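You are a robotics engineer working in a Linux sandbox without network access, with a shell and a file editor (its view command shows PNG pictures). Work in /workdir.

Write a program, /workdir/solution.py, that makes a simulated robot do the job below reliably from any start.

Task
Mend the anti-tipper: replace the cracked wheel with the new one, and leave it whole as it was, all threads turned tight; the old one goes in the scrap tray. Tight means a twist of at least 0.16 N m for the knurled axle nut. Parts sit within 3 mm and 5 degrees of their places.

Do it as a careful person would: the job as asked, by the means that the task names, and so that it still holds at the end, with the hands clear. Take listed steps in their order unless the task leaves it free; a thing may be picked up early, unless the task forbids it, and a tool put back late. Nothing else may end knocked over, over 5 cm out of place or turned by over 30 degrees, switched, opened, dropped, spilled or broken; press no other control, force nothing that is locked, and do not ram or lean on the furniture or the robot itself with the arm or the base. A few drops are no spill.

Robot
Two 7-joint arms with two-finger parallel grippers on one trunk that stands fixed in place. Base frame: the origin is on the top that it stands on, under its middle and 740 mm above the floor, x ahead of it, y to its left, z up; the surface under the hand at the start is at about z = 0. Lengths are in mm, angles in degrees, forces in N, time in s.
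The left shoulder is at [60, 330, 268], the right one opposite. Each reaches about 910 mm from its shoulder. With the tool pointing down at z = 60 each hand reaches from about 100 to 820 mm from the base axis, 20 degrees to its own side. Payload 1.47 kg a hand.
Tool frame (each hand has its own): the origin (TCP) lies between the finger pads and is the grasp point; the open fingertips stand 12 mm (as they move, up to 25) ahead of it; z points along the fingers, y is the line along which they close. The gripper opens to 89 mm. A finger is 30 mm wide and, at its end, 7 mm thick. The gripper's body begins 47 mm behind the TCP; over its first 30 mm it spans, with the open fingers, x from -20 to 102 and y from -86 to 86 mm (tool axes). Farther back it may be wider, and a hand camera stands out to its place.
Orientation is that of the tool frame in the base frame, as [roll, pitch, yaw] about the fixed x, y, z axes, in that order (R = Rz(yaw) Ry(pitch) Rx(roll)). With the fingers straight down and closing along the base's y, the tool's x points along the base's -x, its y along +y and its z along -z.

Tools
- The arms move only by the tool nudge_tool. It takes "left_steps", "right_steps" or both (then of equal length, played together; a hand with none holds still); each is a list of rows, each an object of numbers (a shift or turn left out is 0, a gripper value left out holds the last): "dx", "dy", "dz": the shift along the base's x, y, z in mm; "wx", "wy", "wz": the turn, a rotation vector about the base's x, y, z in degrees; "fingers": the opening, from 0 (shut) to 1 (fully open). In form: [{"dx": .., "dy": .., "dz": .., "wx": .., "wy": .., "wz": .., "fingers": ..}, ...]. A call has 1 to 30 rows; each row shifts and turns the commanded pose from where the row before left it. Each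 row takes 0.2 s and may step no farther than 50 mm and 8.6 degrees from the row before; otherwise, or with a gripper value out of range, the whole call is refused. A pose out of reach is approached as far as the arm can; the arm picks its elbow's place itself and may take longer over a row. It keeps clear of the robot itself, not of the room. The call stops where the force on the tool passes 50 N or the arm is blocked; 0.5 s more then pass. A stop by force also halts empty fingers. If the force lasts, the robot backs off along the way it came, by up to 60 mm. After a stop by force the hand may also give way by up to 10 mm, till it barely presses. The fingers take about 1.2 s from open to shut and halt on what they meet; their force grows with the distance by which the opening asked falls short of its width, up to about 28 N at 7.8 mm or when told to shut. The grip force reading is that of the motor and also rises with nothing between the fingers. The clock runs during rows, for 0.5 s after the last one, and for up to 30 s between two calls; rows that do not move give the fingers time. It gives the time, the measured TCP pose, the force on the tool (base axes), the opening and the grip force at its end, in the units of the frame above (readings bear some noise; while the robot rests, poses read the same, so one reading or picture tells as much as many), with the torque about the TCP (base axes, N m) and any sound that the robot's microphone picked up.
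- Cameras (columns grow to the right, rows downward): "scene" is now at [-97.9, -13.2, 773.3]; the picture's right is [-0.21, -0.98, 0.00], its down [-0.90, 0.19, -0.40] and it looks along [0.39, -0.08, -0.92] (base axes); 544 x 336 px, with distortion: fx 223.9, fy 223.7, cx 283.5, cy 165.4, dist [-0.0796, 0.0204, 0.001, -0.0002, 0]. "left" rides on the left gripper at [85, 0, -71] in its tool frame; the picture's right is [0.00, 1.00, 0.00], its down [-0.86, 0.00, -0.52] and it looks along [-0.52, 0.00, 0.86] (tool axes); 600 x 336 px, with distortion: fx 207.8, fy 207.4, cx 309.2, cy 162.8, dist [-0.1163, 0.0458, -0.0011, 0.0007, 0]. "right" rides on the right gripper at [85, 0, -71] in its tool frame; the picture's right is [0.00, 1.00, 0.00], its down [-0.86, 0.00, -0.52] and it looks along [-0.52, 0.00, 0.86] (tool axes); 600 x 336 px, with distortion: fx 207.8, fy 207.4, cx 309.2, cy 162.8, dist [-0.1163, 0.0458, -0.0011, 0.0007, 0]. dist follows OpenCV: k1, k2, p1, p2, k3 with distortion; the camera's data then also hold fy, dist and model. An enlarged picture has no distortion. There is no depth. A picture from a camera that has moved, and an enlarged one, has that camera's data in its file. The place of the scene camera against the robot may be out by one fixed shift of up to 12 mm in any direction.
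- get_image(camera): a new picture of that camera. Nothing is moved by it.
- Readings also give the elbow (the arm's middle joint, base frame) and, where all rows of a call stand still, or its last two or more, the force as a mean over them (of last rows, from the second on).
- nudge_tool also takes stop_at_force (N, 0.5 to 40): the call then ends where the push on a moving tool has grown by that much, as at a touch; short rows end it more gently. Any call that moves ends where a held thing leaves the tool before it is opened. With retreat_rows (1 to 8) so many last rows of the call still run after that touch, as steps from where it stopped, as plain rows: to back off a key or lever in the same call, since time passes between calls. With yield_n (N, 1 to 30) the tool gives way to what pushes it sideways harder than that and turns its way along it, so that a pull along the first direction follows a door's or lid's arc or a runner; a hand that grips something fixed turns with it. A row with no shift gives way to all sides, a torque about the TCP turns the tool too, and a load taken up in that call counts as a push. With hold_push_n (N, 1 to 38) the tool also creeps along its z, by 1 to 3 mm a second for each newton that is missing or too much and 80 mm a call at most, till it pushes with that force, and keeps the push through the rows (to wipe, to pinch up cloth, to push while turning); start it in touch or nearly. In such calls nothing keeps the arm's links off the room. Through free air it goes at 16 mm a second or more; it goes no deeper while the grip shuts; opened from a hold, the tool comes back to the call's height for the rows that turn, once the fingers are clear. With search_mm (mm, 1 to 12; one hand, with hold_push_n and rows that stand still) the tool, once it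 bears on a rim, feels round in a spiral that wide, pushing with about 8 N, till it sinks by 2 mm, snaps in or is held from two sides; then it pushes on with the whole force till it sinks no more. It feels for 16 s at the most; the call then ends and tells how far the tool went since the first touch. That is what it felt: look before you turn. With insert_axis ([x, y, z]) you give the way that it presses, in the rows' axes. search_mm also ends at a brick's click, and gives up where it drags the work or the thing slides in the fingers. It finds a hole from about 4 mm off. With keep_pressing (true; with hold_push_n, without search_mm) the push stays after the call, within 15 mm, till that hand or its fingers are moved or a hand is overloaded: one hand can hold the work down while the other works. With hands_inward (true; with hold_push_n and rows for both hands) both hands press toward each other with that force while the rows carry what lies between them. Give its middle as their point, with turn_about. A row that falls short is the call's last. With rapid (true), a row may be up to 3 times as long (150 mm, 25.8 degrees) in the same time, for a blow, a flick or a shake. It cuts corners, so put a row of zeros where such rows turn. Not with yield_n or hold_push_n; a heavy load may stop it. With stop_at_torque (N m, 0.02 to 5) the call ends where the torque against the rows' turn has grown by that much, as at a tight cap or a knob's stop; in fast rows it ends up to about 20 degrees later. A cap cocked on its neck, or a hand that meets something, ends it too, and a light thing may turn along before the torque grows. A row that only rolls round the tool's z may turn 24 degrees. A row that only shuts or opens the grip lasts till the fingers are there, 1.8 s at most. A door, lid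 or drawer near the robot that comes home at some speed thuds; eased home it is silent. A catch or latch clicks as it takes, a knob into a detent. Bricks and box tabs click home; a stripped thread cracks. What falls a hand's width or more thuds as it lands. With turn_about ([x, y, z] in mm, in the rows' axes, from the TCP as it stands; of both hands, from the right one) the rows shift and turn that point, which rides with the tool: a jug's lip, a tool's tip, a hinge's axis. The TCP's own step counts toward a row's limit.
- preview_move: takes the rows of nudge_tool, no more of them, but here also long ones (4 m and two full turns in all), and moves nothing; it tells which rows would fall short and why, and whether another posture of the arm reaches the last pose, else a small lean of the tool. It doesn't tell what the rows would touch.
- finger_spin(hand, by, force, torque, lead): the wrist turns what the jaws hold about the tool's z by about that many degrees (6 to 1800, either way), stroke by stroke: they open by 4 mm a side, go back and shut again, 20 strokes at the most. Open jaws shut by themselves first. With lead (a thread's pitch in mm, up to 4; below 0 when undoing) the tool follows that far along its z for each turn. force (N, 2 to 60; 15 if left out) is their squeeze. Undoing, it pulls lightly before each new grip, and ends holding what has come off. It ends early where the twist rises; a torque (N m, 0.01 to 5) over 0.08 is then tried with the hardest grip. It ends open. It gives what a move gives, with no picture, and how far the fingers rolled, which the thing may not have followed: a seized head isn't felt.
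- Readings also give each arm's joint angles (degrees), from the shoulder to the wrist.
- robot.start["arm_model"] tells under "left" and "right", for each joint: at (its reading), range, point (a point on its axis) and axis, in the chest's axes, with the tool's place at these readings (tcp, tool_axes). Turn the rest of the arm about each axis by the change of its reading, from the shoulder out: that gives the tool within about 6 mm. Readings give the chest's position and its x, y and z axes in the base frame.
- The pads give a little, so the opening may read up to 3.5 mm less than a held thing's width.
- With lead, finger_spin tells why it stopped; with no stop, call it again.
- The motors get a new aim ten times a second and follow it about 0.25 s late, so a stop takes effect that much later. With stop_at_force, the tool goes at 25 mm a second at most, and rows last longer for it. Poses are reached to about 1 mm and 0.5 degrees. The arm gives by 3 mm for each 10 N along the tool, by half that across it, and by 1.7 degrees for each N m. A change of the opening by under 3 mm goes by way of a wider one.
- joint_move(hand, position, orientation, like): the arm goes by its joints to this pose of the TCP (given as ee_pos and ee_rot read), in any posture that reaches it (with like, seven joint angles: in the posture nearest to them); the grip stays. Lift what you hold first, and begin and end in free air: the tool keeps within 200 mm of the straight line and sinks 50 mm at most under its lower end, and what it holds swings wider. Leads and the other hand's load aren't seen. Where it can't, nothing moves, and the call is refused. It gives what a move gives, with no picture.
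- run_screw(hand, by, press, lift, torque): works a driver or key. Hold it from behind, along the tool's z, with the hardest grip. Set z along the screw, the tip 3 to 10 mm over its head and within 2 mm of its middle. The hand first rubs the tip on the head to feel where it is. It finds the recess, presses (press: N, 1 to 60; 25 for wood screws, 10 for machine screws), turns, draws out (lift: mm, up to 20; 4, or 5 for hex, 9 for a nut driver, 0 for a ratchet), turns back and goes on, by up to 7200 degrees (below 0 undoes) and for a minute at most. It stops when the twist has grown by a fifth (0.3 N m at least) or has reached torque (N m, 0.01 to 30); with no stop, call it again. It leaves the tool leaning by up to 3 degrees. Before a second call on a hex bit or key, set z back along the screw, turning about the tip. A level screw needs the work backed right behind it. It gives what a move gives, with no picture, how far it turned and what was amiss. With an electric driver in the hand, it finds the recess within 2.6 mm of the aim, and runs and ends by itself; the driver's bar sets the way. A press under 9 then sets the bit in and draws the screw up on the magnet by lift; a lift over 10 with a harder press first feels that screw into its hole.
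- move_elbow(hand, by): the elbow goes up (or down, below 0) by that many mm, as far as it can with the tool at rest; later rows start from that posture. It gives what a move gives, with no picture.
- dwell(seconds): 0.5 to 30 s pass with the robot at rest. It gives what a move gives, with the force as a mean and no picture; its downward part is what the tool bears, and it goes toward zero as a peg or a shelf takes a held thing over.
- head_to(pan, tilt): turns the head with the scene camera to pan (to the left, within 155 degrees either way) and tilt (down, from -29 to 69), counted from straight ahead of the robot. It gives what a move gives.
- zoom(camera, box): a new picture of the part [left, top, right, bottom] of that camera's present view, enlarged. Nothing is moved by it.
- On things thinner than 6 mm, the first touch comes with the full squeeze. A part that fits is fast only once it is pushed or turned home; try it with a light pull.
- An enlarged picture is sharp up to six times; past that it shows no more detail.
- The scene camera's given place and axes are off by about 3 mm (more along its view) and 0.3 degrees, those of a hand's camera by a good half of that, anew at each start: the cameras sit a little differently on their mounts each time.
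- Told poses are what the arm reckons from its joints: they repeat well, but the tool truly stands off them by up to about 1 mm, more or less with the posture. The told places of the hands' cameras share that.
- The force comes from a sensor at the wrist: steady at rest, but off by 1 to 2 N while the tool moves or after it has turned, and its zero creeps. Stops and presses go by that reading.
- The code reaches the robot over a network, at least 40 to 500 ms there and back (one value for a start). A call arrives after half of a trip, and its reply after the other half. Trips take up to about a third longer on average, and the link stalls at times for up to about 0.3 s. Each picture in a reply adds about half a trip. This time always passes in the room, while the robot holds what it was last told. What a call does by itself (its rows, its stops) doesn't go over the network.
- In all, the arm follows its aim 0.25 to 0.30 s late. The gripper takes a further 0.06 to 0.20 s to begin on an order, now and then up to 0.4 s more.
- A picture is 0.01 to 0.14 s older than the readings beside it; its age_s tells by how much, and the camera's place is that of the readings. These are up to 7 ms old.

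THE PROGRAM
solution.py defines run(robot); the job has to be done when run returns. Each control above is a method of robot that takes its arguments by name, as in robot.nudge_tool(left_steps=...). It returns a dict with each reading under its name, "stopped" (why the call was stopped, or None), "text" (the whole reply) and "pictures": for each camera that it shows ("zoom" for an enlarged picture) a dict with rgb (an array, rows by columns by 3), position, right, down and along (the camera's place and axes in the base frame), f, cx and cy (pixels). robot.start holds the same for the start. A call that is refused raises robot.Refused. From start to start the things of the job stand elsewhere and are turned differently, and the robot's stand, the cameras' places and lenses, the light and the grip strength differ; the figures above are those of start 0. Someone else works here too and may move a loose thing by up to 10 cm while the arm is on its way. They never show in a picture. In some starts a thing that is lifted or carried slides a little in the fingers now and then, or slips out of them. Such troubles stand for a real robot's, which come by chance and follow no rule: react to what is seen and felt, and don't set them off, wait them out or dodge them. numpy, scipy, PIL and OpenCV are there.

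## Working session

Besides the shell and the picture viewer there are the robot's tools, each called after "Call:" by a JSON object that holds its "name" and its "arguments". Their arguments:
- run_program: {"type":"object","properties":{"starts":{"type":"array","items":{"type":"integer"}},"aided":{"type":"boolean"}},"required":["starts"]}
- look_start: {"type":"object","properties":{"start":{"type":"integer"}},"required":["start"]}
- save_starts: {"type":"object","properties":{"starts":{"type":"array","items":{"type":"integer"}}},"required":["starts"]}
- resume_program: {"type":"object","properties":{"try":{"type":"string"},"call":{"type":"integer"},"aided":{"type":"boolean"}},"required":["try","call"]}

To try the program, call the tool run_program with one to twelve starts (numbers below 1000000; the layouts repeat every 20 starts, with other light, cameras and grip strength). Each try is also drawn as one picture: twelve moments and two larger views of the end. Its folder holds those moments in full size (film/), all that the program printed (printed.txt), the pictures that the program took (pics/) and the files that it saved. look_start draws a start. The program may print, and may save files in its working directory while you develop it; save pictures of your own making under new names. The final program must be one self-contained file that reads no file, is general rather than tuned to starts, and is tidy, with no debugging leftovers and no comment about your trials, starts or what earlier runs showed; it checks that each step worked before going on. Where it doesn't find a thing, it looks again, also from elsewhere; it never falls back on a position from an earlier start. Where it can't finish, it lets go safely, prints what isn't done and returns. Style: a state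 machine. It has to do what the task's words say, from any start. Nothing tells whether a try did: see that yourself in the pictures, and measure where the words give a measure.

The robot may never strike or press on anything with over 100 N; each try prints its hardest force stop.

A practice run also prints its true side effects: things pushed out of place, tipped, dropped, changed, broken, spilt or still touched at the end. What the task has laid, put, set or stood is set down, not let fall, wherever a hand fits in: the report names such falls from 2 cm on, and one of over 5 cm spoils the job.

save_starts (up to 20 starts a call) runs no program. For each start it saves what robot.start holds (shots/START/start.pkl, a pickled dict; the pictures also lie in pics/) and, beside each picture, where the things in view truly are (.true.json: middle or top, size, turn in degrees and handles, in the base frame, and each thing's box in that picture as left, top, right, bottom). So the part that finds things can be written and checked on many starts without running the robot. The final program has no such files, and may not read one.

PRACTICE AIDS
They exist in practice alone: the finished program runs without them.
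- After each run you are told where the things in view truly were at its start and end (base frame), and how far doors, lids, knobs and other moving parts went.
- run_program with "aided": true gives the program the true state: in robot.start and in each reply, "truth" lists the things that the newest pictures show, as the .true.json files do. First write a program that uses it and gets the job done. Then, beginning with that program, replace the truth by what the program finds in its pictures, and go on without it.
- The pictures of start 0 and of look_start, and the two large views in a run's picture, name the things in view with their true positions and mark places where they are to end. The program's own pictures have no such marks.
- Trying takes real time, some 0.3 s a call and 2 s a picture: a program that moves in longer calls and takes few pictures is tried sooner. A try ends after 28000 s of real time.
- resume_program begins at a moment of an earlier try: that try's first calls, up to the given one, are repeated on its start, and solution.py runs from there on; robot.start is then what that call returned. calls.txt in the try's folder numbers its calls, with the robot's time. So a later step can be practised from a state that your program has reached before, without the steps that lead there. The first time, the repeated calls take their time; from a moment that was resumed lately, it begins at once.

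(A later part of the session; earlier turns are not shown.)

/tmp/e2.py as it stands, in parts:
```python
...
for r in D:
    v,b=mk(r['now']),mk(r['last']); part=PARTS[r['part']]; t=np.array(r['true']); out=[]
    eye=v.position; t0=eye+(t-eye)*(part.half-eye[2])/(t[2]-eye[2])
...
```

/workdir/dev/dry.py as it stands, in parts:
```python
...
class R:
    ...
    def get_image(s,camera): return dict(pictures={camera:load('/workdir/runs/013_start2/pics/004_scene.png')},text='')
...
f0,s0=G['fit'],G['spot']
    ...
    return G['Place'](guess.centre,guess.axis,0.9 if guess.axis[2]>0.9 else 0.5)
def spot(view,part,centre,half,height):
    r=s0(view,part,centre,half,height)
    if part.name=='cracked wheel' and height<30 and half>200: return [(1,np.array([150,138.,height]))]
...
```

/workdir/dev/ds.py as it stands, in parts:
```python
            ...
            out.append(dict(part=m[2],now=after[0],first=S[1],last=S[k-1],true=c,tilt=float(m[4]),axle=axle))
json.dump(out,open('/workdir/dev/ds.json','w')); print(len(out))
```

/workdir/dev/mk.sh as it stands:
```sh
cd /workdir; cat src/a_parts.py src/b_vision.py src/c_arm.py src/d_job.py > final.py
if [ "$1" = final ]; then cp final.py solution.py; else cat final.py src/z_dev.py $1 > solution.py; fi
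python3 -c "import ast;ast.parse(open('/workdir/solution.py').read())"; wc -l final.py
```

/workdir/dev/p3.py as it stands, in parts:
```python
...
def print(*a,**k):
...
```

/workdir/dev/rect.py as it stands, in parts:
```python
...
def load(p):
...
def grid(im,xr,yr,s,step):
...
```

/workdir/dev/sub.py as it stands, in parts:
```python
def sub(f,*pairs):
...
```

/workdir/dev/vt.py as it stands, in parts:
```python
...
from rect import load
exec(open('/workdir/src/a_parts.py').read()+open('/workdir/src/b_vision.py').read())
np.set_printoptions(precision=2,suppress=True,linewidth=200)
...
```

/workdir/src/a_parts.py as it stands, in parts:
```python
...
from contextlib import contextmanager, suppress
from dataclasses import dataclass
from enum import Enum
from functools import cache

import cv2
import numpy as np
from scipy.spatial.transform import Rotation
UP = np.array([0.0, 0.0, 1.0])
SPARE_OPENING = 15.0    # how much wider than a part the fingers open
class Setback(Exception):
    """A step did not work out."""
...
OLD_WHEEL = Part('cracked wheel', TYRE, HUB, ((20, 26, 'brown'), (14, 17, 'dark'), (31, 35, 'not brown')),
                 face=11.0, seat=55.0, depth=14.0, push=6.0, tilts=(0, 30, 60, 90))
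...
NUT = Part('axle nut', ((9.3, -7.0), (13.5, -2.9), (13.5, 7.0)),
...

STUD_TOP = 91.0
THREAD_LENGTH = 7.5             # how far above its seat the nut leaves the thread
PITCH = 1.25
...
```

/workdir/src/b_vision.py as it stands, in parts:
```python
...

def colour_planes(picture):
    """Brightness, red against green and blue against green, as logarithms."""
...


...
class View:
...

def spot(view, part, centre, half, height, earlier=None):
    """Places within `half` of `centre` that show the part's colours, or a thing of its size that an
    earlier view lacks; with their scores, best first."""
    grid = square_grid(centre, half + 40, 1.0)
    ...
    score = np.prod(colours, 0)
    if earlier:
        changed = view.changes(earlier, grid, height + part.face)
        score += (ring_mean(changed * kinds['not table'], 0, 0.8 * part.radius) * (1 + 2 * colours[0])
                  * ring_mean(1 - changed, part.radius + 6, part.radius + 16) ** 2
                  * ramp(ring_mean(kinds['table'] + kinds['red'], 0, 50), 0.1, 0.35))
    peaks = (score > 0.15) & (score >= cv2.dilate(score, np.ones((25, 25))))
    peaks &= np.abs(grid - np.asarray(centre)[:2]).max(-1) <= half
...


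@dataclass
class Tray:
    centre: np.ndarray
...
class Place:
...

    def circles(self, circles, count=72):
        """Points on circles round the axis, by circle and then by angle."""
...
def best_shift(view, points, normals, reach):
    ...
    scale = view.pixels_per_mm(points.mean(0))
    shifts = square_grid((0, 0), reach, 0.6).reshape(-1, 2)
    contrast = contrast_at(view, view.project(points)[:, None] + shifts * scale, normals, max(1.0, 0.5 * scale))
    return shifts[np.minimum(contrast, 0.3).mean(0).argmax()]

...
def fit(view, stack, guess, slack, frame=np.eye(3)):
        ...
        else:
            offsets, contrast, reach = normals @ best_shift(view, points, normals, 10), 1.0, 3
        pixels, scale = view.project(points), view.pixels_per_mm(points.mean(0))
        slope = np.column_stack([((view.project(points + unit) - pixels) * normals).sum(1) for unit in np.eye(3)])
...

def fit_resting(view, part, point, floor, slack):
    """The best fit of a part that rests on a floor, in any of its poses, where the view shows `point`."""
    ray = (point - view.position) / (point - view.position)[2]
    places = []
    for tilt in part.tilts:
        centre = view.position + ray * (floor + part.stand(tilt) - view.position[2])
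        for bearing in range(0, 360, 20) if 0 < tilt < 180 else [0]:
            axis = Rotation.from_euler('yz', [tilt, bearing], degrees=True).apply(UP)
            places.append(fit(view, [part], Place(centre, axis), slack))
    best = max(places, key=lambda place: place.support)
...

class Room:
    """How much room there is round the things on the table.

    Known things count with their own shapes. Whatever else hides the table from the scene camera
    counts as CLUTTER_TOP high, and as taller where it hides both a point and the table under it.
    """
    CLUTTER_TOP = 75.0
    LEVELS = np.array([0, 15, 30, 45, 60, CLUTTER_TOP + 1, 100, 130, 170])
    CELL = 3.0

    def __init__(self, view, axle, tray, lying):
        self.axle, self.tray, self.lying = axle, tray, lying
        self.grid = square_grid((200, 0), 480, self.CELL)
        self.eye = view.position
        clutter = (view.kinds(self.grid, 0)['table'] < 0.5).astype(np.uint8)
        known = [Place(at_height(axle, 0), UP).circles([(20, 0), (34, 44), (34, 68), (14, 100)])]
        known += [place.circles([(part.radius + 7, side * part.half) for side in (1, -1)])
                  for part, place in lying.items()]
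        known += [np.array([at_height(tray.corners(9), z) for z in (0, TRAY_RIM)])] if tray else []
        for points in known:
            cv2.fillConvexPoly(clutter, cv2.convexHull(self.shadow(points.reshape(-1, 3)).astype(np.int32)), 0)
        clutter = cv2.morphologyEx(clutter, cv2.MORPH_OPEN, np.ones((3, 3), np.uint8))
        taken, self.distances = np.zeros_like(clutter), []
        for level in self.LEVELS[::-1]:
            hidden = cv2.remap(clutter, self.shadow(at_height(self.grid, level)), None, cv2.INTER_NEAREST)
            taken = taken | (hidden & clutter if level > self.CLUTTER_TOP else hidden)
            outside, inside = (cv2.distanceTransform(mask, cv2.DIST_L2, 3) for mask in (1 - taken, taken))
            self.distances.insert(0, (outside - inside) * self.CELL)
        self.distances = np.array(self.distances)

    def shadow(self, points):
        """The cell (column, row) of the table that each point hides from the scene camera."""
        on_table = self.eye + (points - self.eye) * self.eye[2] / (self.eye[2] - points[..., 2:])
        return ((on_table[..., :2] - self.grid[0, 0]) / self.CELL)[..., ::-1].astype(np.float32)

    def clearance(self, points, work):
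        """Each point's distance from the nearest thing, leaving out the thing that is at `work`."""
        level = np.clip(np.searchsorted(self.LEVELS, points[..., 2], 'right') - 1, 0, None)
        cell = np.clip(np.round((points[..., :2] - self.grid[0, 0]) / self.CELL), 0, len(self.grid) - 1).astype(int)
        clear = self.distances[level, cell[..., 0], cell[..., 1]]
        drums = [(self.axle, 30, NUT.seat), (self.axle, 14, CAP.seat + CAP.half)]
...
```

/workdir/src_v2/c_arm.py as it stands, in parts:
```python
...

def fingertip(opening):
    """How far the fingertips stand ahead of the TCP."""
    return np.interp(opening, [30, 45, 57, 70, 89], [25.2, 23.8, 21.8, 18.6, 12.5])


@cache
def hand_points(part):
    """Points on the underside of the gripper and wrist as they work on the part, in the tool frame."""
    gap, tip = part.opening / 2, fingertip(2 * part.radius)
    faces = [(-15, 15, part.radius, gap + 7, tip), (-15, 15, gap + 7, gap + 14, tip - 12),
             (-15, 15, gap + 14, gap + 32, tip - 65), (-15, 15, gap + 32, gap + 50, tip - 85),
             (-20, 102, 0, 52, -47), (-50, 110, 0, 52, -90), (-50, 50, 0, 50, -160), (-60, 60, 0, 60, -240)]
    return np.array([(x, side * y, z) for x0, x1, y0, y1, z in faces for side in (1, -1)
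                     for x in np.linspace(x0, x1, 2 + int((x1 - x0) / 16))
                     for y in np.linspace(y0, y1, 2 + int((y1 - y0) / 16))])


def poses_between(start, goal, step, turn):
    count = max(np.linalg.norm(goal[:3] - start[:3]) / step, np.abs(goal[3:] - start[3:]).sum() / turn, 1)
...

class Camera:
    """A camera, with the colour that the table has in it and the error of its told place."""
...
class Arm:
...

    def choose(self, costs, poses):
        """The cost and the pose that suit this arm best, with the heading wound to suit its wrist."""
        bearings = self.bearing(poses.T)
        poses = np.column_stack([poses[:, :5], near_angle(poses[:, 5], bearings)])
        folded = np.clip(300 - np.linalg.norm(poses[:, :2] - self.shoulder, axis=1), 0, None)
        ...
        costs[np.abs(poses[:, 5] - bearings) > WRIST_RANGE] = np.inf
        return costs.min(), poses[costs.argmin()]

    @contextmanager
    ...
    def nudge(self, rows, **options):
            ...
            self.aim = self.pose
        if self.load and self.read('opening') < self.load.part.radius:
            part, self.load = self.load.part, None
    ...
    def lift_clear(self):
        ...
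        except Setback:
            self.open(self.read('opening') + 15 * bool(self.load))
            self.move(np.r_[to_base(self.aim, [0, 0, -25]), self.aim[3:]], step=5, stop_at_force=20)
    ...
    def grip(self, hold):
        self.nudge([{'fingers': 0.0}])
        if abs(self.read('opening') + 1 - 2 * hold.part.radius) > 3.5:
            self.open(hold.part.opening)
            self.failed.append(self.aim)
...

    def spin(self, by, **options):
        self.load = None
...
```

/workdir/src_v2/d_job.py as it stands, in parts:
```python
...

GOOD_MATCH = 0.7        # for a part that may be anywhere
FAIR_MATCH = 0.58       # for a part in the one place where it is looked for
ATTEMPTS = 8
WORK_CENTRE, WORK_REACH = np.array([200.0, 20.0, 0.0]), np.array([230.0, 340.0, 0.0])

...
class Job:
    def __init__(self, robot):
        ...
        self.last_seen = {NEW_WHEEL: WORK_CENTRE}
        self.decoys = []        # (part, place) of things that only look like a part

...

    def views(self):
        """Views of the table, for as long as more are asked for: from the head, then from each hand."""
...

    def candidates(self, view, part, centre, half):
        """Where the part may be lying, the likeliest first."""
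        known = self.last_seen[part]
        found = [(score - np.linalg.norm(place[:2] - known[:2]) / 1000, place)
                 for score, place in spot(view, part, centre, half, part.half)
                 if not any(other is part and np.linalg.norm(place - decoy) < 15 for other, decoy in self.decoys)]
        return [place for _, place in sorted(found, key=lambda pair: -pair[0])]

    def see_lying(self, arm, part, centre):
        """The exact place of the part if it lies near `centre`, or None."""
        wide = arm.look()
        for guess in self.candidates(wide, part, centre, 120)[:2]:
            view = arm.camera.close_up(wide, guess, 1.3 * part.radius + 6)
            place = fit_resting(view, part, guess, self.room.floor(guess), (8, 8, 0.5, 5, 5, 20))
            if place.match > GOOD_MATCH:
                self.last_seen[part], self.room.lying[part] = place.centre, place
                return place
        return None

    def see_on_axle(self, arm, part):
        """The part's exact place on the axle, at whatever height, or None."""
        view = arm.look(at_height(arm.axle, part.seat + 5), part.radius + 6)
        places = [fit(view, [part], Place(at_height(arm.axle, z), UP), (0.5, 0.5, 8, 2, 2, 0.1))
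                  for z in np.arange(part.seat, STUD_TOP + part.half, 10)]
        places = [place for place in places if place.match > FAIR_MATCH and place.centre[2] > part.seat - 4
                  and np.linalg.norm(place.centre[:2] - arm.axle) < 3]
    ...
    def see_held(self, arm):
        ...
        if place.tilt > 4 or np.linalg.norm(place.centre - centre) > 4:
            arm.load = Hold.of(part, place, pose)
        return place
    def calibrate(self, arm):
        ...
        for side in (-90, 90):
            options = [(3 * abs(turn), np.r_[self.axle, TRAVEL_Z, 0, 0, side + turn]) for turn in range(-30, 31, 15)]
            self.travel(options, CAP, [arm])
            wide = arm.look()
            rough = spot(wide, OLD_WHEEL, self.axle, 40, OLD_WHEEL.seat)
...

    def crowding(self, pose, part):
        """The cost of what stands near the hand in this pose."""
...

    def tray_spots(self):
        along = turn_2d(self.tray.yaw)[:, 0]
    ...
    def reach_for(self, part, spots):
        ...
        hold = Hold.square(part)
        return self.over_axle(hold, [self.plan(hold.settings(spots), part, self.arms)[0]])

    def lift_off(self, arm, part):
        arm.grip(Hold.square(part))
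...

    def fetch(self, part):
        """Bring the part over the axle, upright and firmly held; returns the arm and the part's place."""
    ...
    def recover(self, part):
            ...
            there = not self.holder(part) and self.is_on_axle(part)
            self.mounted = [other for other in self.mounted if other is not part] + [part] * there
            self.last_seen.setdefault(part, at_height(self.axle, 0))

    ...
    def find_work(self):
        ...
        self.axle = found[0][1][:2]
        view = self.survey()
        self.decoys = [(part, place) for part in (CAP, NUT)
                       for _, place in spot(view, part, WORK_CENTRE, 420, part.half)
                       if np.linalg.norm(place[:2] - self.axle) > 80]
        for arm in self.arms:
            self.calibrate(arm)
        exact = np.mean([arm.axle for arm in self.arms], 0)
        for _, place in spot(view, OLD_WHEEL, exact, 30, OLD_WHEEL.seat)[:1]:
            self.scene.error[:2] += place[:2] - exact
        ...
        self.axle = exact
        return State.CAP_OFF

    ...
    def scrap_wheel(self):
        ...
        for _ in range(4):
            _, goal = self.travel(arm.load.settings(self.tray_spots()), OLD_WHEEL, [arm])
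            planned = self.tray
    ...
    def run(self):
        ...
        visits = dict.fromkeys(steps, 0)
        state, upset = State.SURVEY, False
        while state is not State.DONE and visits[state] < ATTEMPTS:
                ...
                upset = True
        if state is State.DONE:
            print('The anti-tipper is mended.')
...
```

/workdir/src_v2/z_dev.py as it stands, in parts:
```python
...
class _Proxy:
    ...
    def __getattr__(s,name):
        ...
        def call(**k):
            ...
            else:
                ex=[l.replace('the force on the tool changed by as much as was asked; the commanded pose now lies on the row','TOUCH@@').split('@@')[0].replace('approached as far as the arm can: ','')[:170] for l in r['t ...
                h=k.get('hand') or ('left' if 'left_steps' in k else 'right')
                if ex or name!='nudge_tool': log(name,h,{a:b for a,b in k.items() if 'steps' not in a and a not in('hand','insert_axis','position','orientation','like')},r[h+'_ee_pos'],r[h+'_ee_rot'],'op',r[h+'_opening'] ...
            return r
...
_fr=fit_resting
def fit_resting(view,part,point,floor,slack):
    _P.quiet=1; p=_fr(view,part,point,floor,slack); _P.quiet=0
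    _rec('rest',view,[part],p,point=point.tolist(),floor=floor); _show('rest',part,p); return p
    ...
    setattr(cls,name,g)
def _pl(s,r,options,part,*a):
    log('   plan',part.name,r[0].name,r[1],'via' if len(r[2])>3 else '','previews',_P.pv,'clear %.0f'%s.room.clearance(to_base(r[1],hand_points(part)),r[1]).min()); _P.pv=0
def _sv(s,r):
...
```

```bash
cd /workdir; cat > /tmp/ed2.py <<'E'
import sys; sys.path.insert(0,'/workdir/dev')
from sub import sub
s=open('/workdir/src/b_vision.py').read()
s=s[:s.index('class Room:')]+'''class Room:
    """How much room there is round the things on the table.

    Known things count with their own shapes. Whatever else hides the table from the scene camera
    counts as CLUTTER_TOP high, and as taller where it hides both a point and the table under it,
    till a hand's camera sees the table through that place.
    """
    CLUTTER_TOP = 75.0
    LEVELS = np.array([0, 15, 30, 45, 60, CLUTTER_TOP + 1, 100, 130, 170])
    CELL = 3.0

    def __init__(self, view, axle, tray, mounted, lying):
        self.eye, self.axle, self.tray, self.mounted, self.lying = view.position, axle, tray, mounted, lying
        self.grid = square_grid((200, 0), 480, self.CELL)
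        clutter = (view.kinds(self.grid, 0)['table'] < 0.5).astype(np.uint8)
        known = [Place(at_height(centre, 0), UP).circles([(radius + 5, bottom), (radius + 5, top)])
                 for centre, radius, bottom, top in self.drums()]
        known += [np.array([at_height(tray.corners(9), z) for z in (0, TRAY_RIM)])] if tray else []
        for points in known:
            cv2.fillConvexPoly(clutter, cv2.convexHull(self.shadow(points.reshape(-1, 3)).astype(np.int32)), 0)
        clutter = cv2.morphologyEx(clutter, cv2.MORPH_OPEN, np.ones((3, 3), np.uint8))
        self.solid = np.array([cv2.remap(clutter, self.shadow(at_height(self.grid, z)), None, cv2.INTER_NEAREST)
                               for z in self.LEVELS])
        self.solid[self.LEVELS > self.CLUTTER_TOP] &= clutter
        self.distances = None
        self.measure()

    def shadow(self, points):
        """The cell (column, row) of the table that each point hides from the scene camera."""
        return ((in_line(self.eye, points, 0)[..., :2] - self.grid[0, 0]) / self.CELL)[..., ::-1].astype(np.float32)

    def measure(self):
        """For each level, how far each cell is from the clutter that stands at least that high."""
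        taken = np.maximum.accumulate(self.solid[::-1])[::-1]
        self.distances = self.CELL * np.array([cv2.distanceTransform(1 - cells, cv2.DIST_L2, 3)
                                               - cv2.distanceTransform(cells, cv2.DIST_L2, 3) for cells in taken])

    def carve(self, view):
        """Clear the places through which a hand's camera sees the table."""
        for z, cells in zip(self.LEVELS, self.solid):
            cells[cv2.blur(view.kinds(self.grid, z)['table'], (2, 2)) > 0.8] = 0
        self.measure()

    def enter(self, part, place):
        self.lying[part] = place
        self.solid[:, np.linalg.norm(self.grid - place.centre[:2], axis=-1) < part.radius + 4] = 0
        self.measure()

    def drums(self, but=None):
        """The axle and the parts, but for one, as upright drums: middle, radius, bottom and top."""
        drums = [(self.axle, 16, 0, BAR_TOP), (self.axle, 5, BAR_TOP, STUD_TOP)]
        drums += [(self.axle, part.radius, part.seat - part.half, part.seat + part.half) for part in self.mounted]
        return drums + [(place.centre[:2], part.radius, 0, place.centre[2] + part.stand(place.tilt))
                        for part, place in self.lying.items() if part is not but]

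    def clearance(self, points, part=None, centre=np.array([0, 0, 1000])):
        """Each point's distance from the nearest thing, leaving out the part that is worked on at `centre`."""
        level = np.clip(np.searchsorted(self.LEVELS, points[..., 2], 'right') - 1, 0, None)
        cell = np.clip(np.round((points[..., :2] - self.grid[0, 0]) / self.CELL), 0, len(self.grid) - 1).astype(int)
        clear = self.distances[level, cell[..., 0], cell[..., 1]]
        for middle, radius, _, top in self.drums(but=part):
            if np.linalg.norm(middle - centre[:2]) > 8:
                aside = np.linalg.norm(points[..., :2] - middle, axis=-1) - radius
                clear = np.minimum(clear, np.maximum(aside, points[..., 2] - top))
        if self.tray:
            aside = np.abs(self.tray.beyond(points) + TRAY_WALL / 2) - TRAY_WALL / 2
            clear = np.minimum(clear, np.maximum(aside, points[..., 2] - TRAY_RIM))
        return clear

    def floor(self, part, centre):
        """The height of what is under the part's middle: a wheel, the tray or the table."""
        tops = [top for middle, radius, _, top in self.drums(but=part)
                if radius > part.radius and top < centre[2] and np.linalg.norm(middle - centre[:2]) < radius - 2]
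        return max([*tops, TRAY_FLOOR if self.tray and self.tray.beyond(centre) < 0 else 0.0])

    def landing(self, part, eye, point):
        """Where the part's middle is if, seen from `eye`, it rests in line with `point`."""
        for floor in sorted([top for *_, top in self.drums(but=part)] + [TRAY_FLOOR], reverse=True):
            centre = in_line(eye, point, floor + part.half)
            if self.floor(part, centre) == floor:
                return centre
        return in_line(eye, point, part.half)

    def way_out(self, part, place):
        """The level shift that takes a part through the most room into the most room."""
        shifts = np.array([at_height(45 * turn_2d(angle)[:, 0], 0) for angle in range(0, 360, 10)])
        ways = at_height(place.centre, place.centre[2] - part.stand(place.tilt) + 3) + np.multiply.outer(
            np.linspace(0.25, 1, 4), shifts)
        clear = self.clearance(ways, part, place.centre)
        best = np.argmax(clear.min(0) + clear.mean(0))
        return shifts[best] * np.linspace(0.25, 1, 4)[clear[:, best].argmax()]

    def free_spots(self):
        """Some bare places before the robot, apart from each other, with a cost for being cramped or far off."""
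        points = at_height(self.grid[::3, ::3].reshape(-1, 2), 0)
        points = points[(points[:, 0] > 100) & (np.abs(points[:, 1]) < 260)]
        points = points[self.tray.beyond(points) > 0] if self.tray else points
        costs = (np.clip(55 - self.clearance(points), 0, None) / 4
                 + np.linalg.norm(points[:, :2] - self.axle, axis=1) / 50 + np.clip(240 - points[:, 0], 0, None) / 12)
        spots = []
        for i in np.argsort(costs):
            if all(np.linalg.norm(points[i] - other) > 40 for _, other in spots):
                spots.append((costs[i], points[i]))
            if len(spots) == 8:
                break
        return spots


'''
open('/workdir/src/b_vision.py','w').write(s)
sub('src/a_parts.py',("STUD_TOP = 91.0\n","BAR_TOP, STUD_TOP = 44.0, 91.0\n"))
sub('src/b_vision.py',
("""def colour_planes(picture):""",'''def in_line(eye, points, z):
    """Where the lines from `eye` through the points are at height z."""
    return eye + (points - eye) * (eye[2] - z) / (eye[2] - points[..., 2:])


def colour_planes(picture):'''),
("""    ray = (point - view.position) / (point - view.position)[2]
""",""),
("centre = view.position + ray * (floor + part.stand(tilt) - view.position[2])","centre = in_line(view.position, point, floor + part.stand(tilt))"),
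("""def fit_resting(view, part, point, floor, slack):""","""def fit_resting(view, part, point, floor):"""),
("Place(centre, axis), slack))","Place(centre, axis), (8, 8, 0.5, 5, 5, 20)))"),
("""    shifts = square_grid((0, 0), reach, 0.6).reshape(-1, 2)
    contrast = contrast_at(view, view.project(points)[:, None] + shifts * scale, normals, max(1.0, 0.5 * scale))
""","""    shifts = square_grid((0, 0), reach, reach / 16).reshape(-1, 2)
    contrast = contrast_at(view, view.project(points)[:, None] + shifts * scale, normals, max(1.0, scale * reach / 20))
"""),
("""            offsets, contrast, reach = normals @ best_shift(view, points, normals, 10), 1.0, 3
""","""            shift = best_shift(view, points, normals, max(10, 0.6 * stack[0].radius))
            offsets, contrast, reach = normals @ shift, 1.0, 3
"""))

s=open('/workdir/src/c_arm.py').read()
a=s.index('def fingertip('); b=s.index('def poses_between')
s=s[:a]+'''def fingertip(opening):
    """How far the fingertips stand ahead of the TCP."""
    return np.interp(opening, [30, 45, 57, 70, 89], [25.2, 23.8, 21.8, 18.6, 12.5])


@cache
def hand_points(width, opening):
    """Points of the gripper and wrist, in the tool frame, as the fingers shut from `opening` to `width`."""
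    gap, tip = opening / 2, fingertip(width)
    boxes = [((-15, 15), (width / 2, gap + 7), (tip - 12, tip)), ((-15, 15), (gap, gap + 14), (tip - 65, tip - 12)),
             ((-15, 15), (gap, gap + 32), (tip - 85, tip - 65)), ((-15, 15), (gap, gap + 50), (-90, tip - 85)),
             ((-20, 102), (0, 52), (-90, -47)), ((-50, 110), (0, 52), (-110, -90)), ((-50, 50), (0, 50), (-240, -110))]
    return np.array([(x, side * y, z) for box in boxes for side in (1, -1) for x, y, z in product(
        *(np.linspace(low, high, min(2 + int((high - low) / 12), 6)) for low, high in box))])


'''+s[b:]
a=s.index('@dataclass\nclass Hold'); b=s.index('class Camera:')
s=s[:a]+'''class Grip(Enum):
    ACROSS = 'across its diameter'
    FACES = 'by its faces'
    TOP = 'with the shut fingertips on top of it'


@dataclass
class Hold:
    """How the hand has a part: the part's middle in the tool frame, and the lean that stands it upright."""
    part: Part
    centre: np.ndarray
    lean: float
    grip: Grip = Grip.ACROSS

    @classmethod
    def square(cls, part):
        return cls(part, np.array([0, 0, part.depth]), 0.0)

    @property
    def width(self):
        return {Grip.ACROSS: 2 * self.part.radius, Grip.FACES: 2 * self.part.half, Grip.TOP: 0}[self.grip]

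    @property
    def opening(self):
        return self.width + SPARE_OPENING if self.width else 0

    def as_seen(self, place, pose):
        """This hold, with the part and the hand where they are."""
        centre, axis = orientation(pose).inv().apply([place.centre - pose[:3], place.axis])
        return replace(self, centre=centre * [1, 0, 1], lean=round(np.degrees(np.arctan2(-axis[0], -axis[2]))))

    def stand(self, lean):
        """How high the part's middle is over its lowest point at this lean."""
        return self.part.stand(90 if self.grip is Grip.FACES else lean - self.lean)

    def overhang(self, lean):
        """How far the fingertips come below the part's middle at this lean."""
        cos, sin = np.cos(np.radians(lean)), np.sin(np.radians(lean))
        return (fingertip(self.width) - self.centre[2]) * cos + 15 * abs(sin) - self.centre[0] * sin

    def pose(self, centre, lean, heading):
        """The pose that brings the part's middle to `centre`, or as near as keeps the fingertips off its floor."""
        pose = np.r_[centre, 0, lean, heading]
        lift = max(self.overhang(lean) + 2 - self.stand(lean), 0)
        return shifted(pose, lift * UP - orientation(pose).apply(self.centre))

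    def awkwardness(self, lean):
        """The cost of setting the part down at this lean: it should end upright, with the hand leaning little."""
        tilt = abs(near_angle(lean - self.lean, 0)) if self.grip is Grip.ACROSS else 0
        return (lean / 20) ** 2 + tilt / 6 + max(tilt - 22, 0) / 3

    def settings(self, spots):
        """Options for setting the part down at one of the spots."""
        leans = {*LEANS, np.clip(self.lean, min(LEANS), max(LEANS))}
        return [Option(cost + self.awkwardness(lean), self.pose(spot + self.stand(lean) * UP, lean, heading), self)
                for cost, spot in spots for lean in leans for heading in HEADINGS]


class Option(NamedTuple):
    """A way to bring the hand to a part, and what speaks against it."""
    cost: float
    pose: np.ndarray
    hold: Hold


def grasps(part, place, grip):
    """Options for taking a lying part with this grip."""
    if grip is Grip.FACES:
        ways = [(place.bearing + turn, 0) for turn in (90, -90) if abs(place.tilt - 90) < 10]
    elif 0 < place.tilt < 180:
        ways = [(place.bearing, place.tilt), (place.bearing + 180, -place.tilt)]
    else:
        ways = [(heading, place.tilt) for heading in HEADINGS]
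    options = []
    for (heading, tilt), lean, along in product(ways, LEANS, (-10, -5, 0, 5, 10)):
        hold = Hold(part, np.array([along, 0, part.depth]), lean - tilt, grip)
        cost = 2 * bool(lean) + (lean / 20) ** 2 + abs(along - np.clip(lean / 3, -10, 10)) / 3
        options.append(Option(cost + min(map(hold.awkwardness, LEANS)), hold.pose(place.centre, lean, heading), hold))
    return options


def touches(part, place):
    """Options for bringing the shut fingertips just over the top of a lying part."""
    points = place.circles(part.outline + part.rims).reshape(-1, 3)
    top = points[points[:, 2] > points[:, 2].max() - 1].mean(0) + 4 * UP
    options = []
    for heading, lean in product(HEADINGS, LEANS):
        tip = np.array([15 * np.sign(lean), 0, fingertip(0)])
        pose = np.r_[top, 0, lean, heading]
        pose = shifted(pose, -orientation(pose).apply(tip))
        options.append(Option(2 * bool(lean) + (lean / 20) ** 2, pose, Hold(part, tip, 0, Grip.TOP)))
    return options


'''+s[b:]
open('/workdir/src/c_arm.py','w').write(s)
sub('src/a_parts.py',("from dataclasses import dataclass\n","from dataclasses import dataclass, replace\n"),("from functools import cache\n","from functools import cache\nfrom itertools import product\nfrom typing import NamedTuple\n"))
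sub('src/c_arm.py',
('''    def choose(self, costs, poses):
        """The cost and the pose that suit this arm best, with the heading wound to suit its wrist."""
        bearings = self.bearing(poses.T)
''','''    def choose(self, options):
        """The option that suits this arm best, with its heading wound to suit the wrist."""
        costs, poses = np.array([option.cost for option in options]), np.array([option.pose for option in options])
        bearings = self.bearing(poses.T)
'''),
("        return costs.min(), poses[costs.argmin()]\n","        return Option(costs.min(), poses[costs.argmin()], options[costs.argmin()].hold)\n"),
("self.read('opening') < self.load.part.radius:","self.read('opening') < self.load.width / 2:"),
("+ 1 - 2 * hold.part.radius) > 3.5:\n            self.open(hold.part.opening)","+ 1 - hold.width) > 3.5:\n            self.open(hold.opening)"),
("self.open(self.read('opening') + 15 * bool(self.load))","self.open(self.load.opening if self.load else self.read('opening'))"),
("""    def spin(self, by""",'''    def drag(self, shift):
        """Press lightly on what is under the fingertips, and slide it along."""
        rows = rows_between(self.aim, shifted(self.aim, shift), 3)
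        self.nudge([{'dz': 0.0}] * 6 + rows, hold_push_n=6, insert_axis=[0, 0, -1])
        self.aim = self.pose

    def spin(self, by'''))
E
python3 /tmp/ed2.py
```

```text
(no output)
```

```bash
cd /workdir; sed -e "s/r\['last'\]/r['first']/" /tmp/e2.py > /tmp/e3.py; python3 /tmp/e3.py | sed -E 's/^(.{11}).*\|\|/\1/' | paste - -
```

```text
24 axle cap #0 3.93 d7 | false 0.79 [184  25]	24 axle nut #0 1.75 d8 | false 1.52 [ 103 -293]
24 cracked  #0 1.28 d7 | false 0.85 [216 124]	24 new whee #0 1.91 d6 | false 0.71 [150  50]
29 axle cap #0 3.51 d4 | false 0.81 [ 390 -368]	29 axle nut #0 1.68 d6 | false 1.22 [106 306]
29 cracked  #0 1.02 d9 | false 0.47 [201  49]	29 new whee #0 3.43 d5 | false 0.52 [202  49]
29 axle nut #6 0.76 d5 | false 1.67 [ 102 -296]	32 axle cap #0 1.25 d6 | false 0.79 [ 388 -371]
32 axle nut #0 2.92 d3 | false 1.75 [213 356]	33 axle nut -- ---- -- | false 1.54 [ 209 -336]
33 new whee #0 3.66 d8 | false 0.52 [330 -89]	34 axle cap #0 2.82 d8 | false 1.26 [136 199]
34 axle nut #0 3.42 d6 | false 1.52 [206  79]	34 cracked  #0 1.41 d8 | false 0.58 [ 46 216]
35 axle cap #0 3.99 d4 | false 1.00 [425 -47]	35 axle nut #0 3.82 d7 | false 1.68 [102 304]
35 axle nut #0 2.50 d7 | false 1.52 [103 305]	35 axle cap #0 3.45 d5 | false 1.69 [147 227]
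36 axle cap #0 3.81 d3 | false 0.80 [ 327 -327]	36 axle nut #0 3.81 d4 | false 1.84 [ 103 -297]
36 new whee #0 2.90 d2 | false 0.65 [137 137]	36 axle cap #0 3.93 d3 | false 1.10 [201  85]
37 axle nut #2 1.99 d16 | false 2.78 [219 -41]	37 new whee #0 1.92 d17 | false 0.60 [ 87 320]
38 axle cap #0 3.99 d7 | false 1.16 [333 111]	38 axle nut #0 1.98 d8 | false 1.96 [  96 -290]
38 new whee #0 1.82 d11 | false 0.52 [  95 -285]	39 axle cap #0 3.70 d4 | false 0.81 [ 114 -300]
39 cracked  #0 0.89 d9 | false 0.51 [ 142 -297]	
```

```bash
cd /workdir; cat > /tmp/ed3.py <<'E'
import sys; sys.path.insert(0,'/workdir/dev')
from sub import sub
sub('src/b_vision.py',
("""def spot(view, part, centre, half, height, earlier=None):
    \"\"\"Places within `half` of `centre` that show the part's colours, or a thing of its size that an
    earlier view lacks; with their scores, best first.\"\"\"""","""def spot(view, part, centre, half, height, earlier=()):
    \"\"\"Scored places near `centre`, best first, that show the part's colours or a new thing of its size.\"\"\""""),
("""    if earlier:
        changed = view.changes(earlier, grid, height + part.face)
        score += (ring_mean(changed * kinds['not table'], 0, 0.8 * part.radius) * (1 + 2 * colours[0])
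                  * ring_mean(1 - changed, part.radius + 6, part.radius + 16) ** 2
                  * ramp(ring_mean(kinds['table'] + kinds['red'], 0, 50), 0.1, 0.35))
""","""    for other in earlier:
        changed = view.changes(other, grid, height + part.face)
        new = ring_mean(changed * kinds['not table'], 0, 0.8 * part.radius)
        alone = ring_mean(1 - changed, part.radius + 6, part.radius + 16) ** 2
        on_table = ramp(ring_mean(kinds['table'] + kinds['red'], 0, 50), 0.1, 0.35)
        score += new * alone * on_table * (0.5 + colours[0])
"""),
("""    def __init__(self, view, axle, tray, mounted, lying):
        self.eye, self.axle, self.tray, self.mounted, self.lying = view.position, axle, tray, mounted, lying
        self.grid = square_grid((200, 0), 480, self.CELL)
        clutter""","""    def __init__(self, axle, tray, mounted):
        self.axle, self.tray, self.mounted = axle, tray, mounted
        self.lying = {}
        self.grid = square_grid((200, 0), 480, self.CELL)
        self.solid = self.distances = None

    def map(self, view):
        \"\"\"Take the clutter from the scene camera's view.\"\"\"
        def shadow(points):
            on_table = in_line(view.position, points, 0)[..., :2]
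            return ((on_table - self.grid[0, 0]) / self.CELL)[..., ::-1].astype(np.float32)
        clutter"""),
("np.array([at_height(tray.corners(9), z) for z in (0, TRAY_RIM)])] if tray else []","np.array([at_height(self.tray.corners(9), z) for z in (0, TRAY_RIM)])] if self.tray else []"),
("cv2.convexHull(self.shadow(","cv2.convexHull(shadow("),
("cv2.remap(clutter, self.shadow(","cv2.remap(clutter, shadow("),
("        self.distances = None\n        self.measure()","        self.measure()"),
('''    def shadow(self, points):
        """The cell (column, row) of the table that each point hides from the scene camera."""
        return ((in_line(self.eye, points, 0)[..., :2] - self.grid[0, 0]) / self.CELL)[..., ::-1].astype(np.float32)

''',""),
('''    def clearance(self, points, part=None, centre=np.array([0, 0, 1000])):
        """Each point's distance from the nearest thing, leaving out the part that is worked on at `centre`."""''',
'''    def clearance(self, points, part=None, centre=None):
        """Each point's distance from the nearest thing, leaving out a part at `centre` and what is under it."""'''),
("            if np.linalg.norm(middle - centre[:2]) > 8:","            if part is None or np.linalg.norm(middle - centre[:2]) > (radius if top < centre[2] else 8):"),
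("""        shifts = np.array([at_height(45 * turn_2d(angle)[:, 0], 0) for angle in range(0, 360, 10)])
        ways = at_height(place.centre, place.centre[2] - part.stand(place.tilt) + 3) + np.multiply.outer(
            np.linspace(0.25, 1, 4), shifts)
        clear = self.clearance(ways, part, place.centre)
        best = np.argmax(clear.min(0) + clear.mean(0))
        return shifts[best] * np.linspace(0.25, 1, 4)[clear[:, best].argmax()]
""","""        shifts = at_height([np.outer([15, 30, 45], turn_2d(angle)[:, 0]) for angle in range(0, 360, 10)], 0)
        clear = self.clearance(at_height(place.centre, 0) + shifts, part, place.centre)
        best = np.argmax(clear.min(1) + clear.mean(1))
        return shifts[best, clear[best].argmax()]
"""))
sub('src/c_arm.py',('''class Camera:''','''def ways_to_take(part, place, reluctance):
    """Options for taking a lying part, and at an extra cost those that only bring it into the open."""
    direct = grasps(part, place, Grip.ACROSS)
    extra = reluctance + min(option.cost for option in direct)
    return direct + [option._replace(cost=option.cost + extra)
                     for option in grasps(part, place, Grip.FACES) + touches(part, place)]


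class Camera:'''))

s=open('/workdir/src/d_job.py').read()
def swap(start,end,new):
    global s
    a=s.index(start); b=s.index(end,a); s=s[:a]+new+s[b:]
swap('GOOD_MATCH =','WORK_CENTRE,','''SURE_MATCH = 0.85       # ends the search for a lying part
GOOD_MATCH = 0.7        # for a part that may be anywhere
FAIR_MATCH = 0.58       # for a part in the one place where it is looked for
POOR_MATCH = 0.3        # for a part that the fingers may hide
ATTEMPTS = 12
''')
swap("        self.decoys = []","    def views(self)",'''        self.first_view = self.view = None      # the scene camera's
        self.earlier = {}       # for each part, the scene camera's views from before it was last lifted
        self.setbacks = 0       # in the present state

    # ------------------------------------------------------------------ looking

    def survey(self):
        """Move the hands out of the scene camera's way and map the table."""
        for arm in self.arms:
            arm.go_home()
        self.view = self.scene.close_up(self.scene.wide(), WORK_CENTRE, WORK_REACH)
        self.tray = spot_tray(self.view, WORK_CENTRE, 360) or self.tray
        if self.axle is not None:
            self.room = Room(self.axle, self.tray, self.mounted)
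            for part in sorted(self.last_seen, key=lambda part: -part.radius):
                if part not in self.mounted and not self.holder(part):
                    for centre in self.candidates(self.view, part, WORK_CENTRE, 420)[:1]:
                        self.room.lying[part] = Place(centre, UP)
            self.room.map(self.view)
        return self.view

''')
swap("    def candidates(","    def see_on_axle",'''    def candidates(self, view, part, centre, half):
        """Where the part may be lying, the likeliest first."""
        earlier = self.earlier.get(part, ()) if view is self.view else ()
        found = [(score, self.room.landing(part, view.position, place))
                 for score, place in spot(view, part, centre, half, part.half, earlier)]
        found.sort(key=lambda pair: (300 + np.linalg.norm((pair[1] - self.last_seen[part])[:2])) / pair[0])
        return [place for _, place in found if np.linalg.norm(place[:2] - self.axle) > 12]

    def see_lying(self, arm, part, centre):
        """The exact place of the part if it lies at or near `centre`, or None."""
        wide = arm.look()
        self.room.carve(wide)
        best = Place(centre, UP)
        for guess in [centre, *self.candidates(wide, part, centre, 120)[:2]]:
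            if best.match < SURE_MATCH:
                view = arm.camera.close_up(wide, guess, 1.3 * part.radius + 8)
                place = fit_resting(view, part, guess, self.room.floor(part, guess))
                best = max(best, place, key=lambda place: place.match)
        if best.match < GOOD_MATCH:
            return None
        self.last_seen[part] = best.centre
        self.room.enter(part, best)
        return best

''')
s=s.replace("arm.load = Hold.of(part, place, pose)","arm.load = arm.load.as_seen(place, pose)")
s=s.replace('''            options = [(3 * abs(turn), np.r_[self.axle, TRAVEL_Z, 0, 0, side + turn]) for turn in range(-30, 31, 15)]
            self.travel(options, CAP, [arm])
''','''            self.travel([Option(3 * abs(turn), np.r_[self.axle, TRAVEL_Z, 0, 0, side + turn], Hold.square(CAP))
                         for turn in range(-30, 31, 15)], [arm])
''')
swap("    def crowding(","    def tray_spots",'''    def crowding(self, pose, hold):
        """The cost of what stands near the hand in this pose."""
        points = to_base(pose, hand_points(hold.width, hold.opening))
        clear = np.sort(self.room.clearance(points, hold.part, to_base(pose, hold.centre)))[:12]
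        return np.mean(np.clip(10 - clear, 0, 40) ** 2) / 12 + 20 * (clear[0] < 2) + 1000 * (points[:, 2].min() < 0.5)

    def route(self, arm, goal, hold):
        """A way over the pose from which the hand can get down to it, or None."""
        def brushes(way):
            poses = [pose for a, b in zip(way, way[1:]) for pose in poses_between(a, b, 40, 20) if pose[2] < HIGH_Z]
            return any(self.crowding(pose, hold) > 20 for pose in poses)
        return next((way for way in sorted(arm.ways_over(goal), key=brushes) if arm.reaches([*way, goal])), None)

    def plan(self, options, arms):
        """Of the options and the arms, the best pair that is in reach; and the way there."""
        options = [Option(cost + self.crowding(pose, hold), pose, hold) for cost, pose, hold in options]
        for _ in range(25):
            arm, best = min(((arm, arm.choose(options)) for arm in arms), key=lambda pair: pair[1].cost)
            if best.cost > 500:
                break
            self.park_others(arm)
            arm.rise()
            way = self.route(arm, best.pose, best.hold)
            if way:
                return arm, best, way
            arm.failed.append(best.pose)
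        raise Setback(f'no hand can reach the place for the {best.hold.part.name}')

    def travel(self, options, arms):
        """Bring the best arm over the best option's pose; returns the arm, the pose and the hold."""
        arm, (_, goal, hold), way = self.plan(options, arms)
        with arm.trying(goal):
            arm.go(*way)
        return arm, goal, hold

    def over_axle(self, hold, arms):
        """Bring one of the arms over the axle, headed so that it can work there with this hold."""
        seat = at_height(self.axle, hold.part.seat)
        arm, *_ = self.travel([Option(0, hold.pose(seat, hold.lean, heading), hold) for heading in HEADINGS], arms)
        arm.go(shifted(arm.aim, at_height(arm.axle - self.axle, 0)))
        return arm

''')
s=s.replace("[self.plan(hold.settings(spots), part, self.arms)[0]]","[self.plan(hold.settings(spots), self.arms)[0]]")
swap("    def lift_off(","    def fetch(",'''    def take(self, arm, hold):
        arm.grip(hold)
        self.earlier[hold.part] = self.first_view, self.view

    def lift_off(self, arm, part):
        self.take(arm, Hold.square(part))
        arm.go(with_z(arm.aim, STUD_TOP + part.half + part.depth + 8), step=4, stop_at_force=20)
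        self.mounted.remove(part)
        self.last_seen[part] = arm.pose[:3]
        arm.rise()

    def find_lying(self, part):
        """Look for a loose part till a hand's camera sees it closely."""
        tried = []
        for view in self.views():
            for centre in self.candidates(view, part, WORK_CENTRE, 420)[:3]:
                if all(np.linalg.norm(centre - other) > 20 for other in tried):
                    tried.append(centre)
                    with suppress(Setback):
                        arm, goal, _ = self.travel(grasps(part, Place(centre, UP), Grip.ACROSS), self.arms)
                        arm.open(part.opening)
                        place = self.see_lying(arm, part, centre)
                        if place:
                            return place
                        arm.failed.append(goal)
        raise Setback(f'the {part.name} does not show anywhere in reach')

    def come_at(self, part, reluctance):
        """Bring the fingers round a lying part or onto it, following it if it is moved."""
        place = self.find_lying(part)
        for _ in range(5):
            arm, goal, hold = self.travel(ways_to_take(part, place, reluctance), self.arms)
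            arm.open(max(hold.opening, part.opening))
            planned, place = place, self.see_lying(arm, part, place.centre)
            if place is None:
                arm.failed.append(goal)
                raise Setback(f'the {part.name} is no longer where it was seen')
            goal = shifted(goal, place.centre - planned.centre)
            if place.is_near(planned) and arm.reaches([goal]):
                arm.open(hold.opening)
                with arm.trying(goal):
                    arm.ease_to(shifted(goal, (2 * part.stand(place.tilt) + 10) * UP))
                view = arm.look(place.centre, part.radius + 8)
                if fit(view, [part], place, (2, 2, 0.5, 2, 2, 2)).match > POOR_MATCH:
                    arm.ease_to(goal)
                    return arm, hold, place
        raise Setback(f'the {part.name} keeps moving')

    def pick_up(self, part):
        """Take a lying part across its diameter; one that is hemmed in is first brought into the open."""
        for reluctance in (14 - 4 * self.setbacks, 14, 14, np.inf):
            arm, hold, place = self.come_at(part, reluctance)
            if hold.grip is Grip.TOP:
                arm.drag(self.room.way_out(part, place))
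                continue
            self.take(arm, hold.as_seen(place, arm.aim))
            arm.rise()
            if hold.grip is Grip.FACES:
                self.set_aside(arm)
            else:
                break
        return arm

    def set_down(self, arm, goal):
        """Lower the load till it bears at about this pose, and let go."""
        part = arm.load.part
        self.last_seen[part] = goal[:3]
        arm.ease_to(with_z(goal, goal[2] + 14))
        if arm.move(with_z(goal, goal[2] - 10), step=1.2, stop_at_force=3):
            arm.failed.append(goal)
            raise Setback(f'nothing bears the {part.name}')
        arm.open(arm.load.opening)
        arm.rise()

    def set_aside(self, arm):
        """Set the load down on a bare part of the table, as near to upright as the hand can turn it."""
        part = arm.load.part
        _, goal, hold = self.travel(arm.load.settings(self.room.free_spots()), [arm])
        below = square_grid(to_base(goal, hold.centre), part.radius + 8, 2.0)
        if goal[4] > -30 and arm.look().kinds(below, 0)['table'].mean() < 0.5:
            arm.failed.append(goal)
            raise Setback(f'the place for the {part.name} is not bare')
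        self.set_down(arm, goal)

''')
s=s.replace('''            self.mounted = [other for other in self.mounted if other is not part] + [part] * there
''','''            self.mounted[:] = [other for other in self.mounted if other is not part] + [part] * there
''')
swap("        view = self.survey()\n        self.decoys","        return State.CAP_OFF",'''        view = self.survey()
        for arm in self.arms:
            self.calibrate(arm)
        self.axle = np.mean([arm.axle for arm in self.arms], 0)
        for _, place in spot(view, OLD_WHEEL, self.axle, 30, OLD_WHEEL.seat)[:1]:
            self.scene.error[:2] += place[:2] - self.axle
        self.first_view = self.survey()
''')
s=s.replace("            _, goal = self.travel(arm.load.settings(self.tray_spots()), OLD_WHEEL, [arm])","            _, goal, _ = self.travel(arm.load.settings(self.tray_spots()), [arm])")
swap("        state, upset = State.SURVEY","        if state is State.DONE:",'''        state = State.SURVEY
        while state is not State.DONE and visits[state] < ATTEMPTS:
            visits[state] += 1
            step, part = steps[state]
            try:
                if self.setbacks:
                    self.recover(part)
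                state, self.setbacks = step(), 0
                for arm in self.arms:
                    arm.failed.clear()
            except (Setback, self.robot.Refused) as trouble:
                print(f'While trying to {state.value}: {trouble}.')
                self.setbacks += 1
''')
open('/workdir/src/d_job.py','w').write(s)
sub('src/b_vision.py',('''    def circles(self, circles, count=72):''','''    def is_near(self, other):
        return np.linalg.norm(self.centre - other.centre) < 8 and angle_between(self.axis, other.axis) < 12

    def circles(self, circles, count=72):'''))
sub('src/z_dev.py',
("def fit_resting(view,part,point,floor,slack):\n    _P.quiet=1; p=_fr(view,part,point,floor,slack)","def fit_resting(view,part,point,floor):\n    _P.quiet=1; p=_fr(view,part,point,floor)"),
("""def _pl(s,r,options,part,*a):
    log('   plan',part.name,r[0].name,r[1],'via' if len(r[2])>3 else '','previews',_P.pv,'clear %.0f'%s.room.clearance(to_base(r[1],hand_points(part)),r[1]).min()); _P.pv=0""",
"""def _pl(s,r,*a):
    c,p,h=r[1]
    log('   plan',h.part.name,r[0].name,p,'' if h.grip is Grip.ACROSS else h.grip.name,'x%d'%h.centre[0] if h.centre[0] else '','cost %.0f'%c,'previews',_P.pv,'clear %.0f'%s.room.clearance(to_base(p,hand_points(h.width,h.opening)),h.part,to_base(p,h.centre)).min()); _P.pv=0
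_wrap('drag',lambda s,r,shift: log('   drag',shift,s.aim),Arm)"""),
("if ex or name!='nudge_tool'","if ex or name!='nudge_tool'"),
("'right joints allow','stops so far'))]","'right joints allow','stops so far'))]"))
sub('dev/dry.py',("def spot(view,part,centre,half,height):\n    r=s0(view,part,centre,half,height)","def spot(view,part,centre,half,height,earlier=()):\n    r=s0(view,part,centre,half,height,earlier)"))
E
python3 /tmp/ed3.py; sh dev/mk.sh; python3 dev/dry.py x 2>&1 | tail -42 | cut -c1-150; tail -5 /tmp/dry/log.txt
```

```text
1355 final.py
undefined: set()
The nut is tight: 0.30 N m.
The anti-tipper is mended.
Wed Dec 23 12:44:31 2026    /tmp/prof

         10653074 function calls (10646901 primitive calls) in 66.058 seconds

   Ordered by: cumulative time
   List reduced from 541 to 25 due to restriction <25>

   ncalls  tottime  percall  cumtime  percall filename:lineno(function)
        1    0.000    0.000   66.085   66.085 {built-in method builtins.exec}
        1    0.000    0.000   66.085   66.085 <string>:1(<module>)
        1    0.004    0.004   66.082   66.082 solution.py:1434(run)
        1    0.000    0.000   66.058   66.058 solution.py:1433(main)
        1    0.000    0.000   66.058   66.058 solution.py:1312(run)
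    73/10    0.005    0.000   66.058    6.606 solution.py:1406(g)
       11    0.003    0.000   38.651    3.514 solution.py:874(survey)
        3    0.000    0.000   26.968    8.989 solution.py:1138(put_on)
       12    0.000    0.000   26.625    2.219 solution.py:889(views)
        3    0.000    0.000   26.001    8.667 solution.py:1122(fetch)
       37    0.062    0.002   24.841    0.671 /workdir/dev/dry.py:37(spot)
       37    0.827    0.022   24.779    0.670 solution.py:197(spot)
        3    0.000    0.000   24.431    8.144 solution.py:1086(pick_up)
        3    0.002    0.001   24.423    8.141 solution.py:1065(come_at)
       31    0.001    0.000   24.323    0.785 solution.py:898(candidates)
     1877   22.297    0.012   22.297    0.012 {filter2D}
        3    0.001    0.000   19.831    6.610 solution.py:1049(find_lying)
       14    0.004    0.000   18.389    1.313 solution.py:1429(spot_tray)
       14    0.281    0.020   18.384    1.313 solution.py:229(spot_tray)
        2    0.002    0.001   15.786    7.893 solution.py:1230(scrap_wheel)
  153/142    0.000    0.000   13.613    0.096 {built-in method builtins.next}
        4    0.000    0.000   13.590    3.397 solution.py:1231(<genexpr>)
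       26    0.052    0.002   11.532    0.444 solution.py:988(plan)
    17603    0.356    0.000   11.402    0.001 solution.py:975(crowding)
    11286   10.372    0.001   10.966    0.001 solution.py:146(project)


 234  123.0    on axle axle cap [252.  -97.   88.8] tilt 0.0 b 0 m 0.90
 234  123.0 > check
 239  125.0    survey tray (array([154., 138.]), 114) None ('cracked ', [149.0, 137.0], None)
 240  125.0    plan axle cap right [252.  -97.  108.8   0.    0.    0. ]   cost 3 previews 2 clear 20
 244  127.0    stack new wheel [251.7 -98.2  56.8] tilt 1.1 b -174 m 0.82
```

```bash
cd /workdir; cat > dev/p4.py <<'E'

# probe: dragging and grips by the faces
def main(job):
    global ways_to_take
    job.find_work(); job.take_off_cap(); job.take_off_nut()
    def attempt(tag,f):
        log('TEST',tag)
        try: f()
        except Setback:
            for a in job.arms: a.lift_clear()
        for a in job.arms: a.failed.clear()
    def truth(part):
        job.robot.get_image(camera='scene'); t=_true(part); return t and (t['centre'],t['tilt'])
    def drag(part,leans):
        global ways_to_take
        ways_to_take=lambda part,place,r:[o for o in touches(part,place) if o.pose[4] in leans]
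        arm,hold,place=job.come_at(part,0); sh=job.room.way_out(part,place); sh=sh/np.linalg.norm(sh)*45
        arm.drag(sh); f=arm.read('ft_force'); arm.rise(); arm.go_home(); log('RESULT drag',part.name,leans,'from',place.centre,'%.0f'%place.tilt,'by',sh,'force',f,'now',truth(part))
    def tip(part):
        global ways_to_take
        ways_to_take=lambda part,place,r:[o for o in grasps(part,place,Grip.ACROSS) if o.pose[4]==35]
        arm,hold,place=job.come_at(part,0); job.take(arm,hold.as_seen(place,arm.aim)); arm.rise()
        _,goal,_=job.travel([o for o in arm.load.settings(job.room.free_spots()) if o.pose[4]==-55],[arm]); job.set_down(arm,goal); arm.go_home(); log('RESULT tip',part.name,truth(part))
    def faces(part):
        global ways_to_take
        ways_to_take=lambda part,place,r:grasps(part,place,Grip.FACES) or touches(part,place)
        arm,hold,place=job.come_at(part,0)
        if hold.grip is Grip.FACES:
            job.take(arm,hold.as_seen(place,arm.aim)); arm.rise(); job.set_aside(arm); arm.go_home(); log('RESULT faces',part.name,'aimed',job.last_seen[part],truth(part))
    for part in (CAP,NUT,NEW_WHEEL):
        attempt('drag',lambda:drag(part,(0,)))
        attempt('drag lean',lambda:drag(part,(24,-24)))
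        attempt('tip',lambda:tip(part))
        attempt('faces',lambda:faces(part))
        attempt('drag side',lambda:drag(part,(0,)))
import builtins as _b
E
sh dev/mk.sh dev/p4.py; python3 dev/dry.py 2>&1 | head -3; grep -c TEST /tmp/dry/log.txt; tail -3 /tmp/dry/log.txt
```

```text
1355 final.py
undefined: set()
Wed Dec 23 12:46:52 2026    /tmp/prof

15
 448  218.0    rest new wheel [242.  -27.   11.2] tilt 0.0 b 0 m 0.90
 455  222.0    drag [-15.4  42.3   0. ] [226.6  15.3  51.1   0.    0.   60. ]
 460  225.0 RESULT drag new wheel (0,) from [242.  -27.   11.2] 0 by [-15.4  42.3   0. ] force [0. 0. 0.] now None
```

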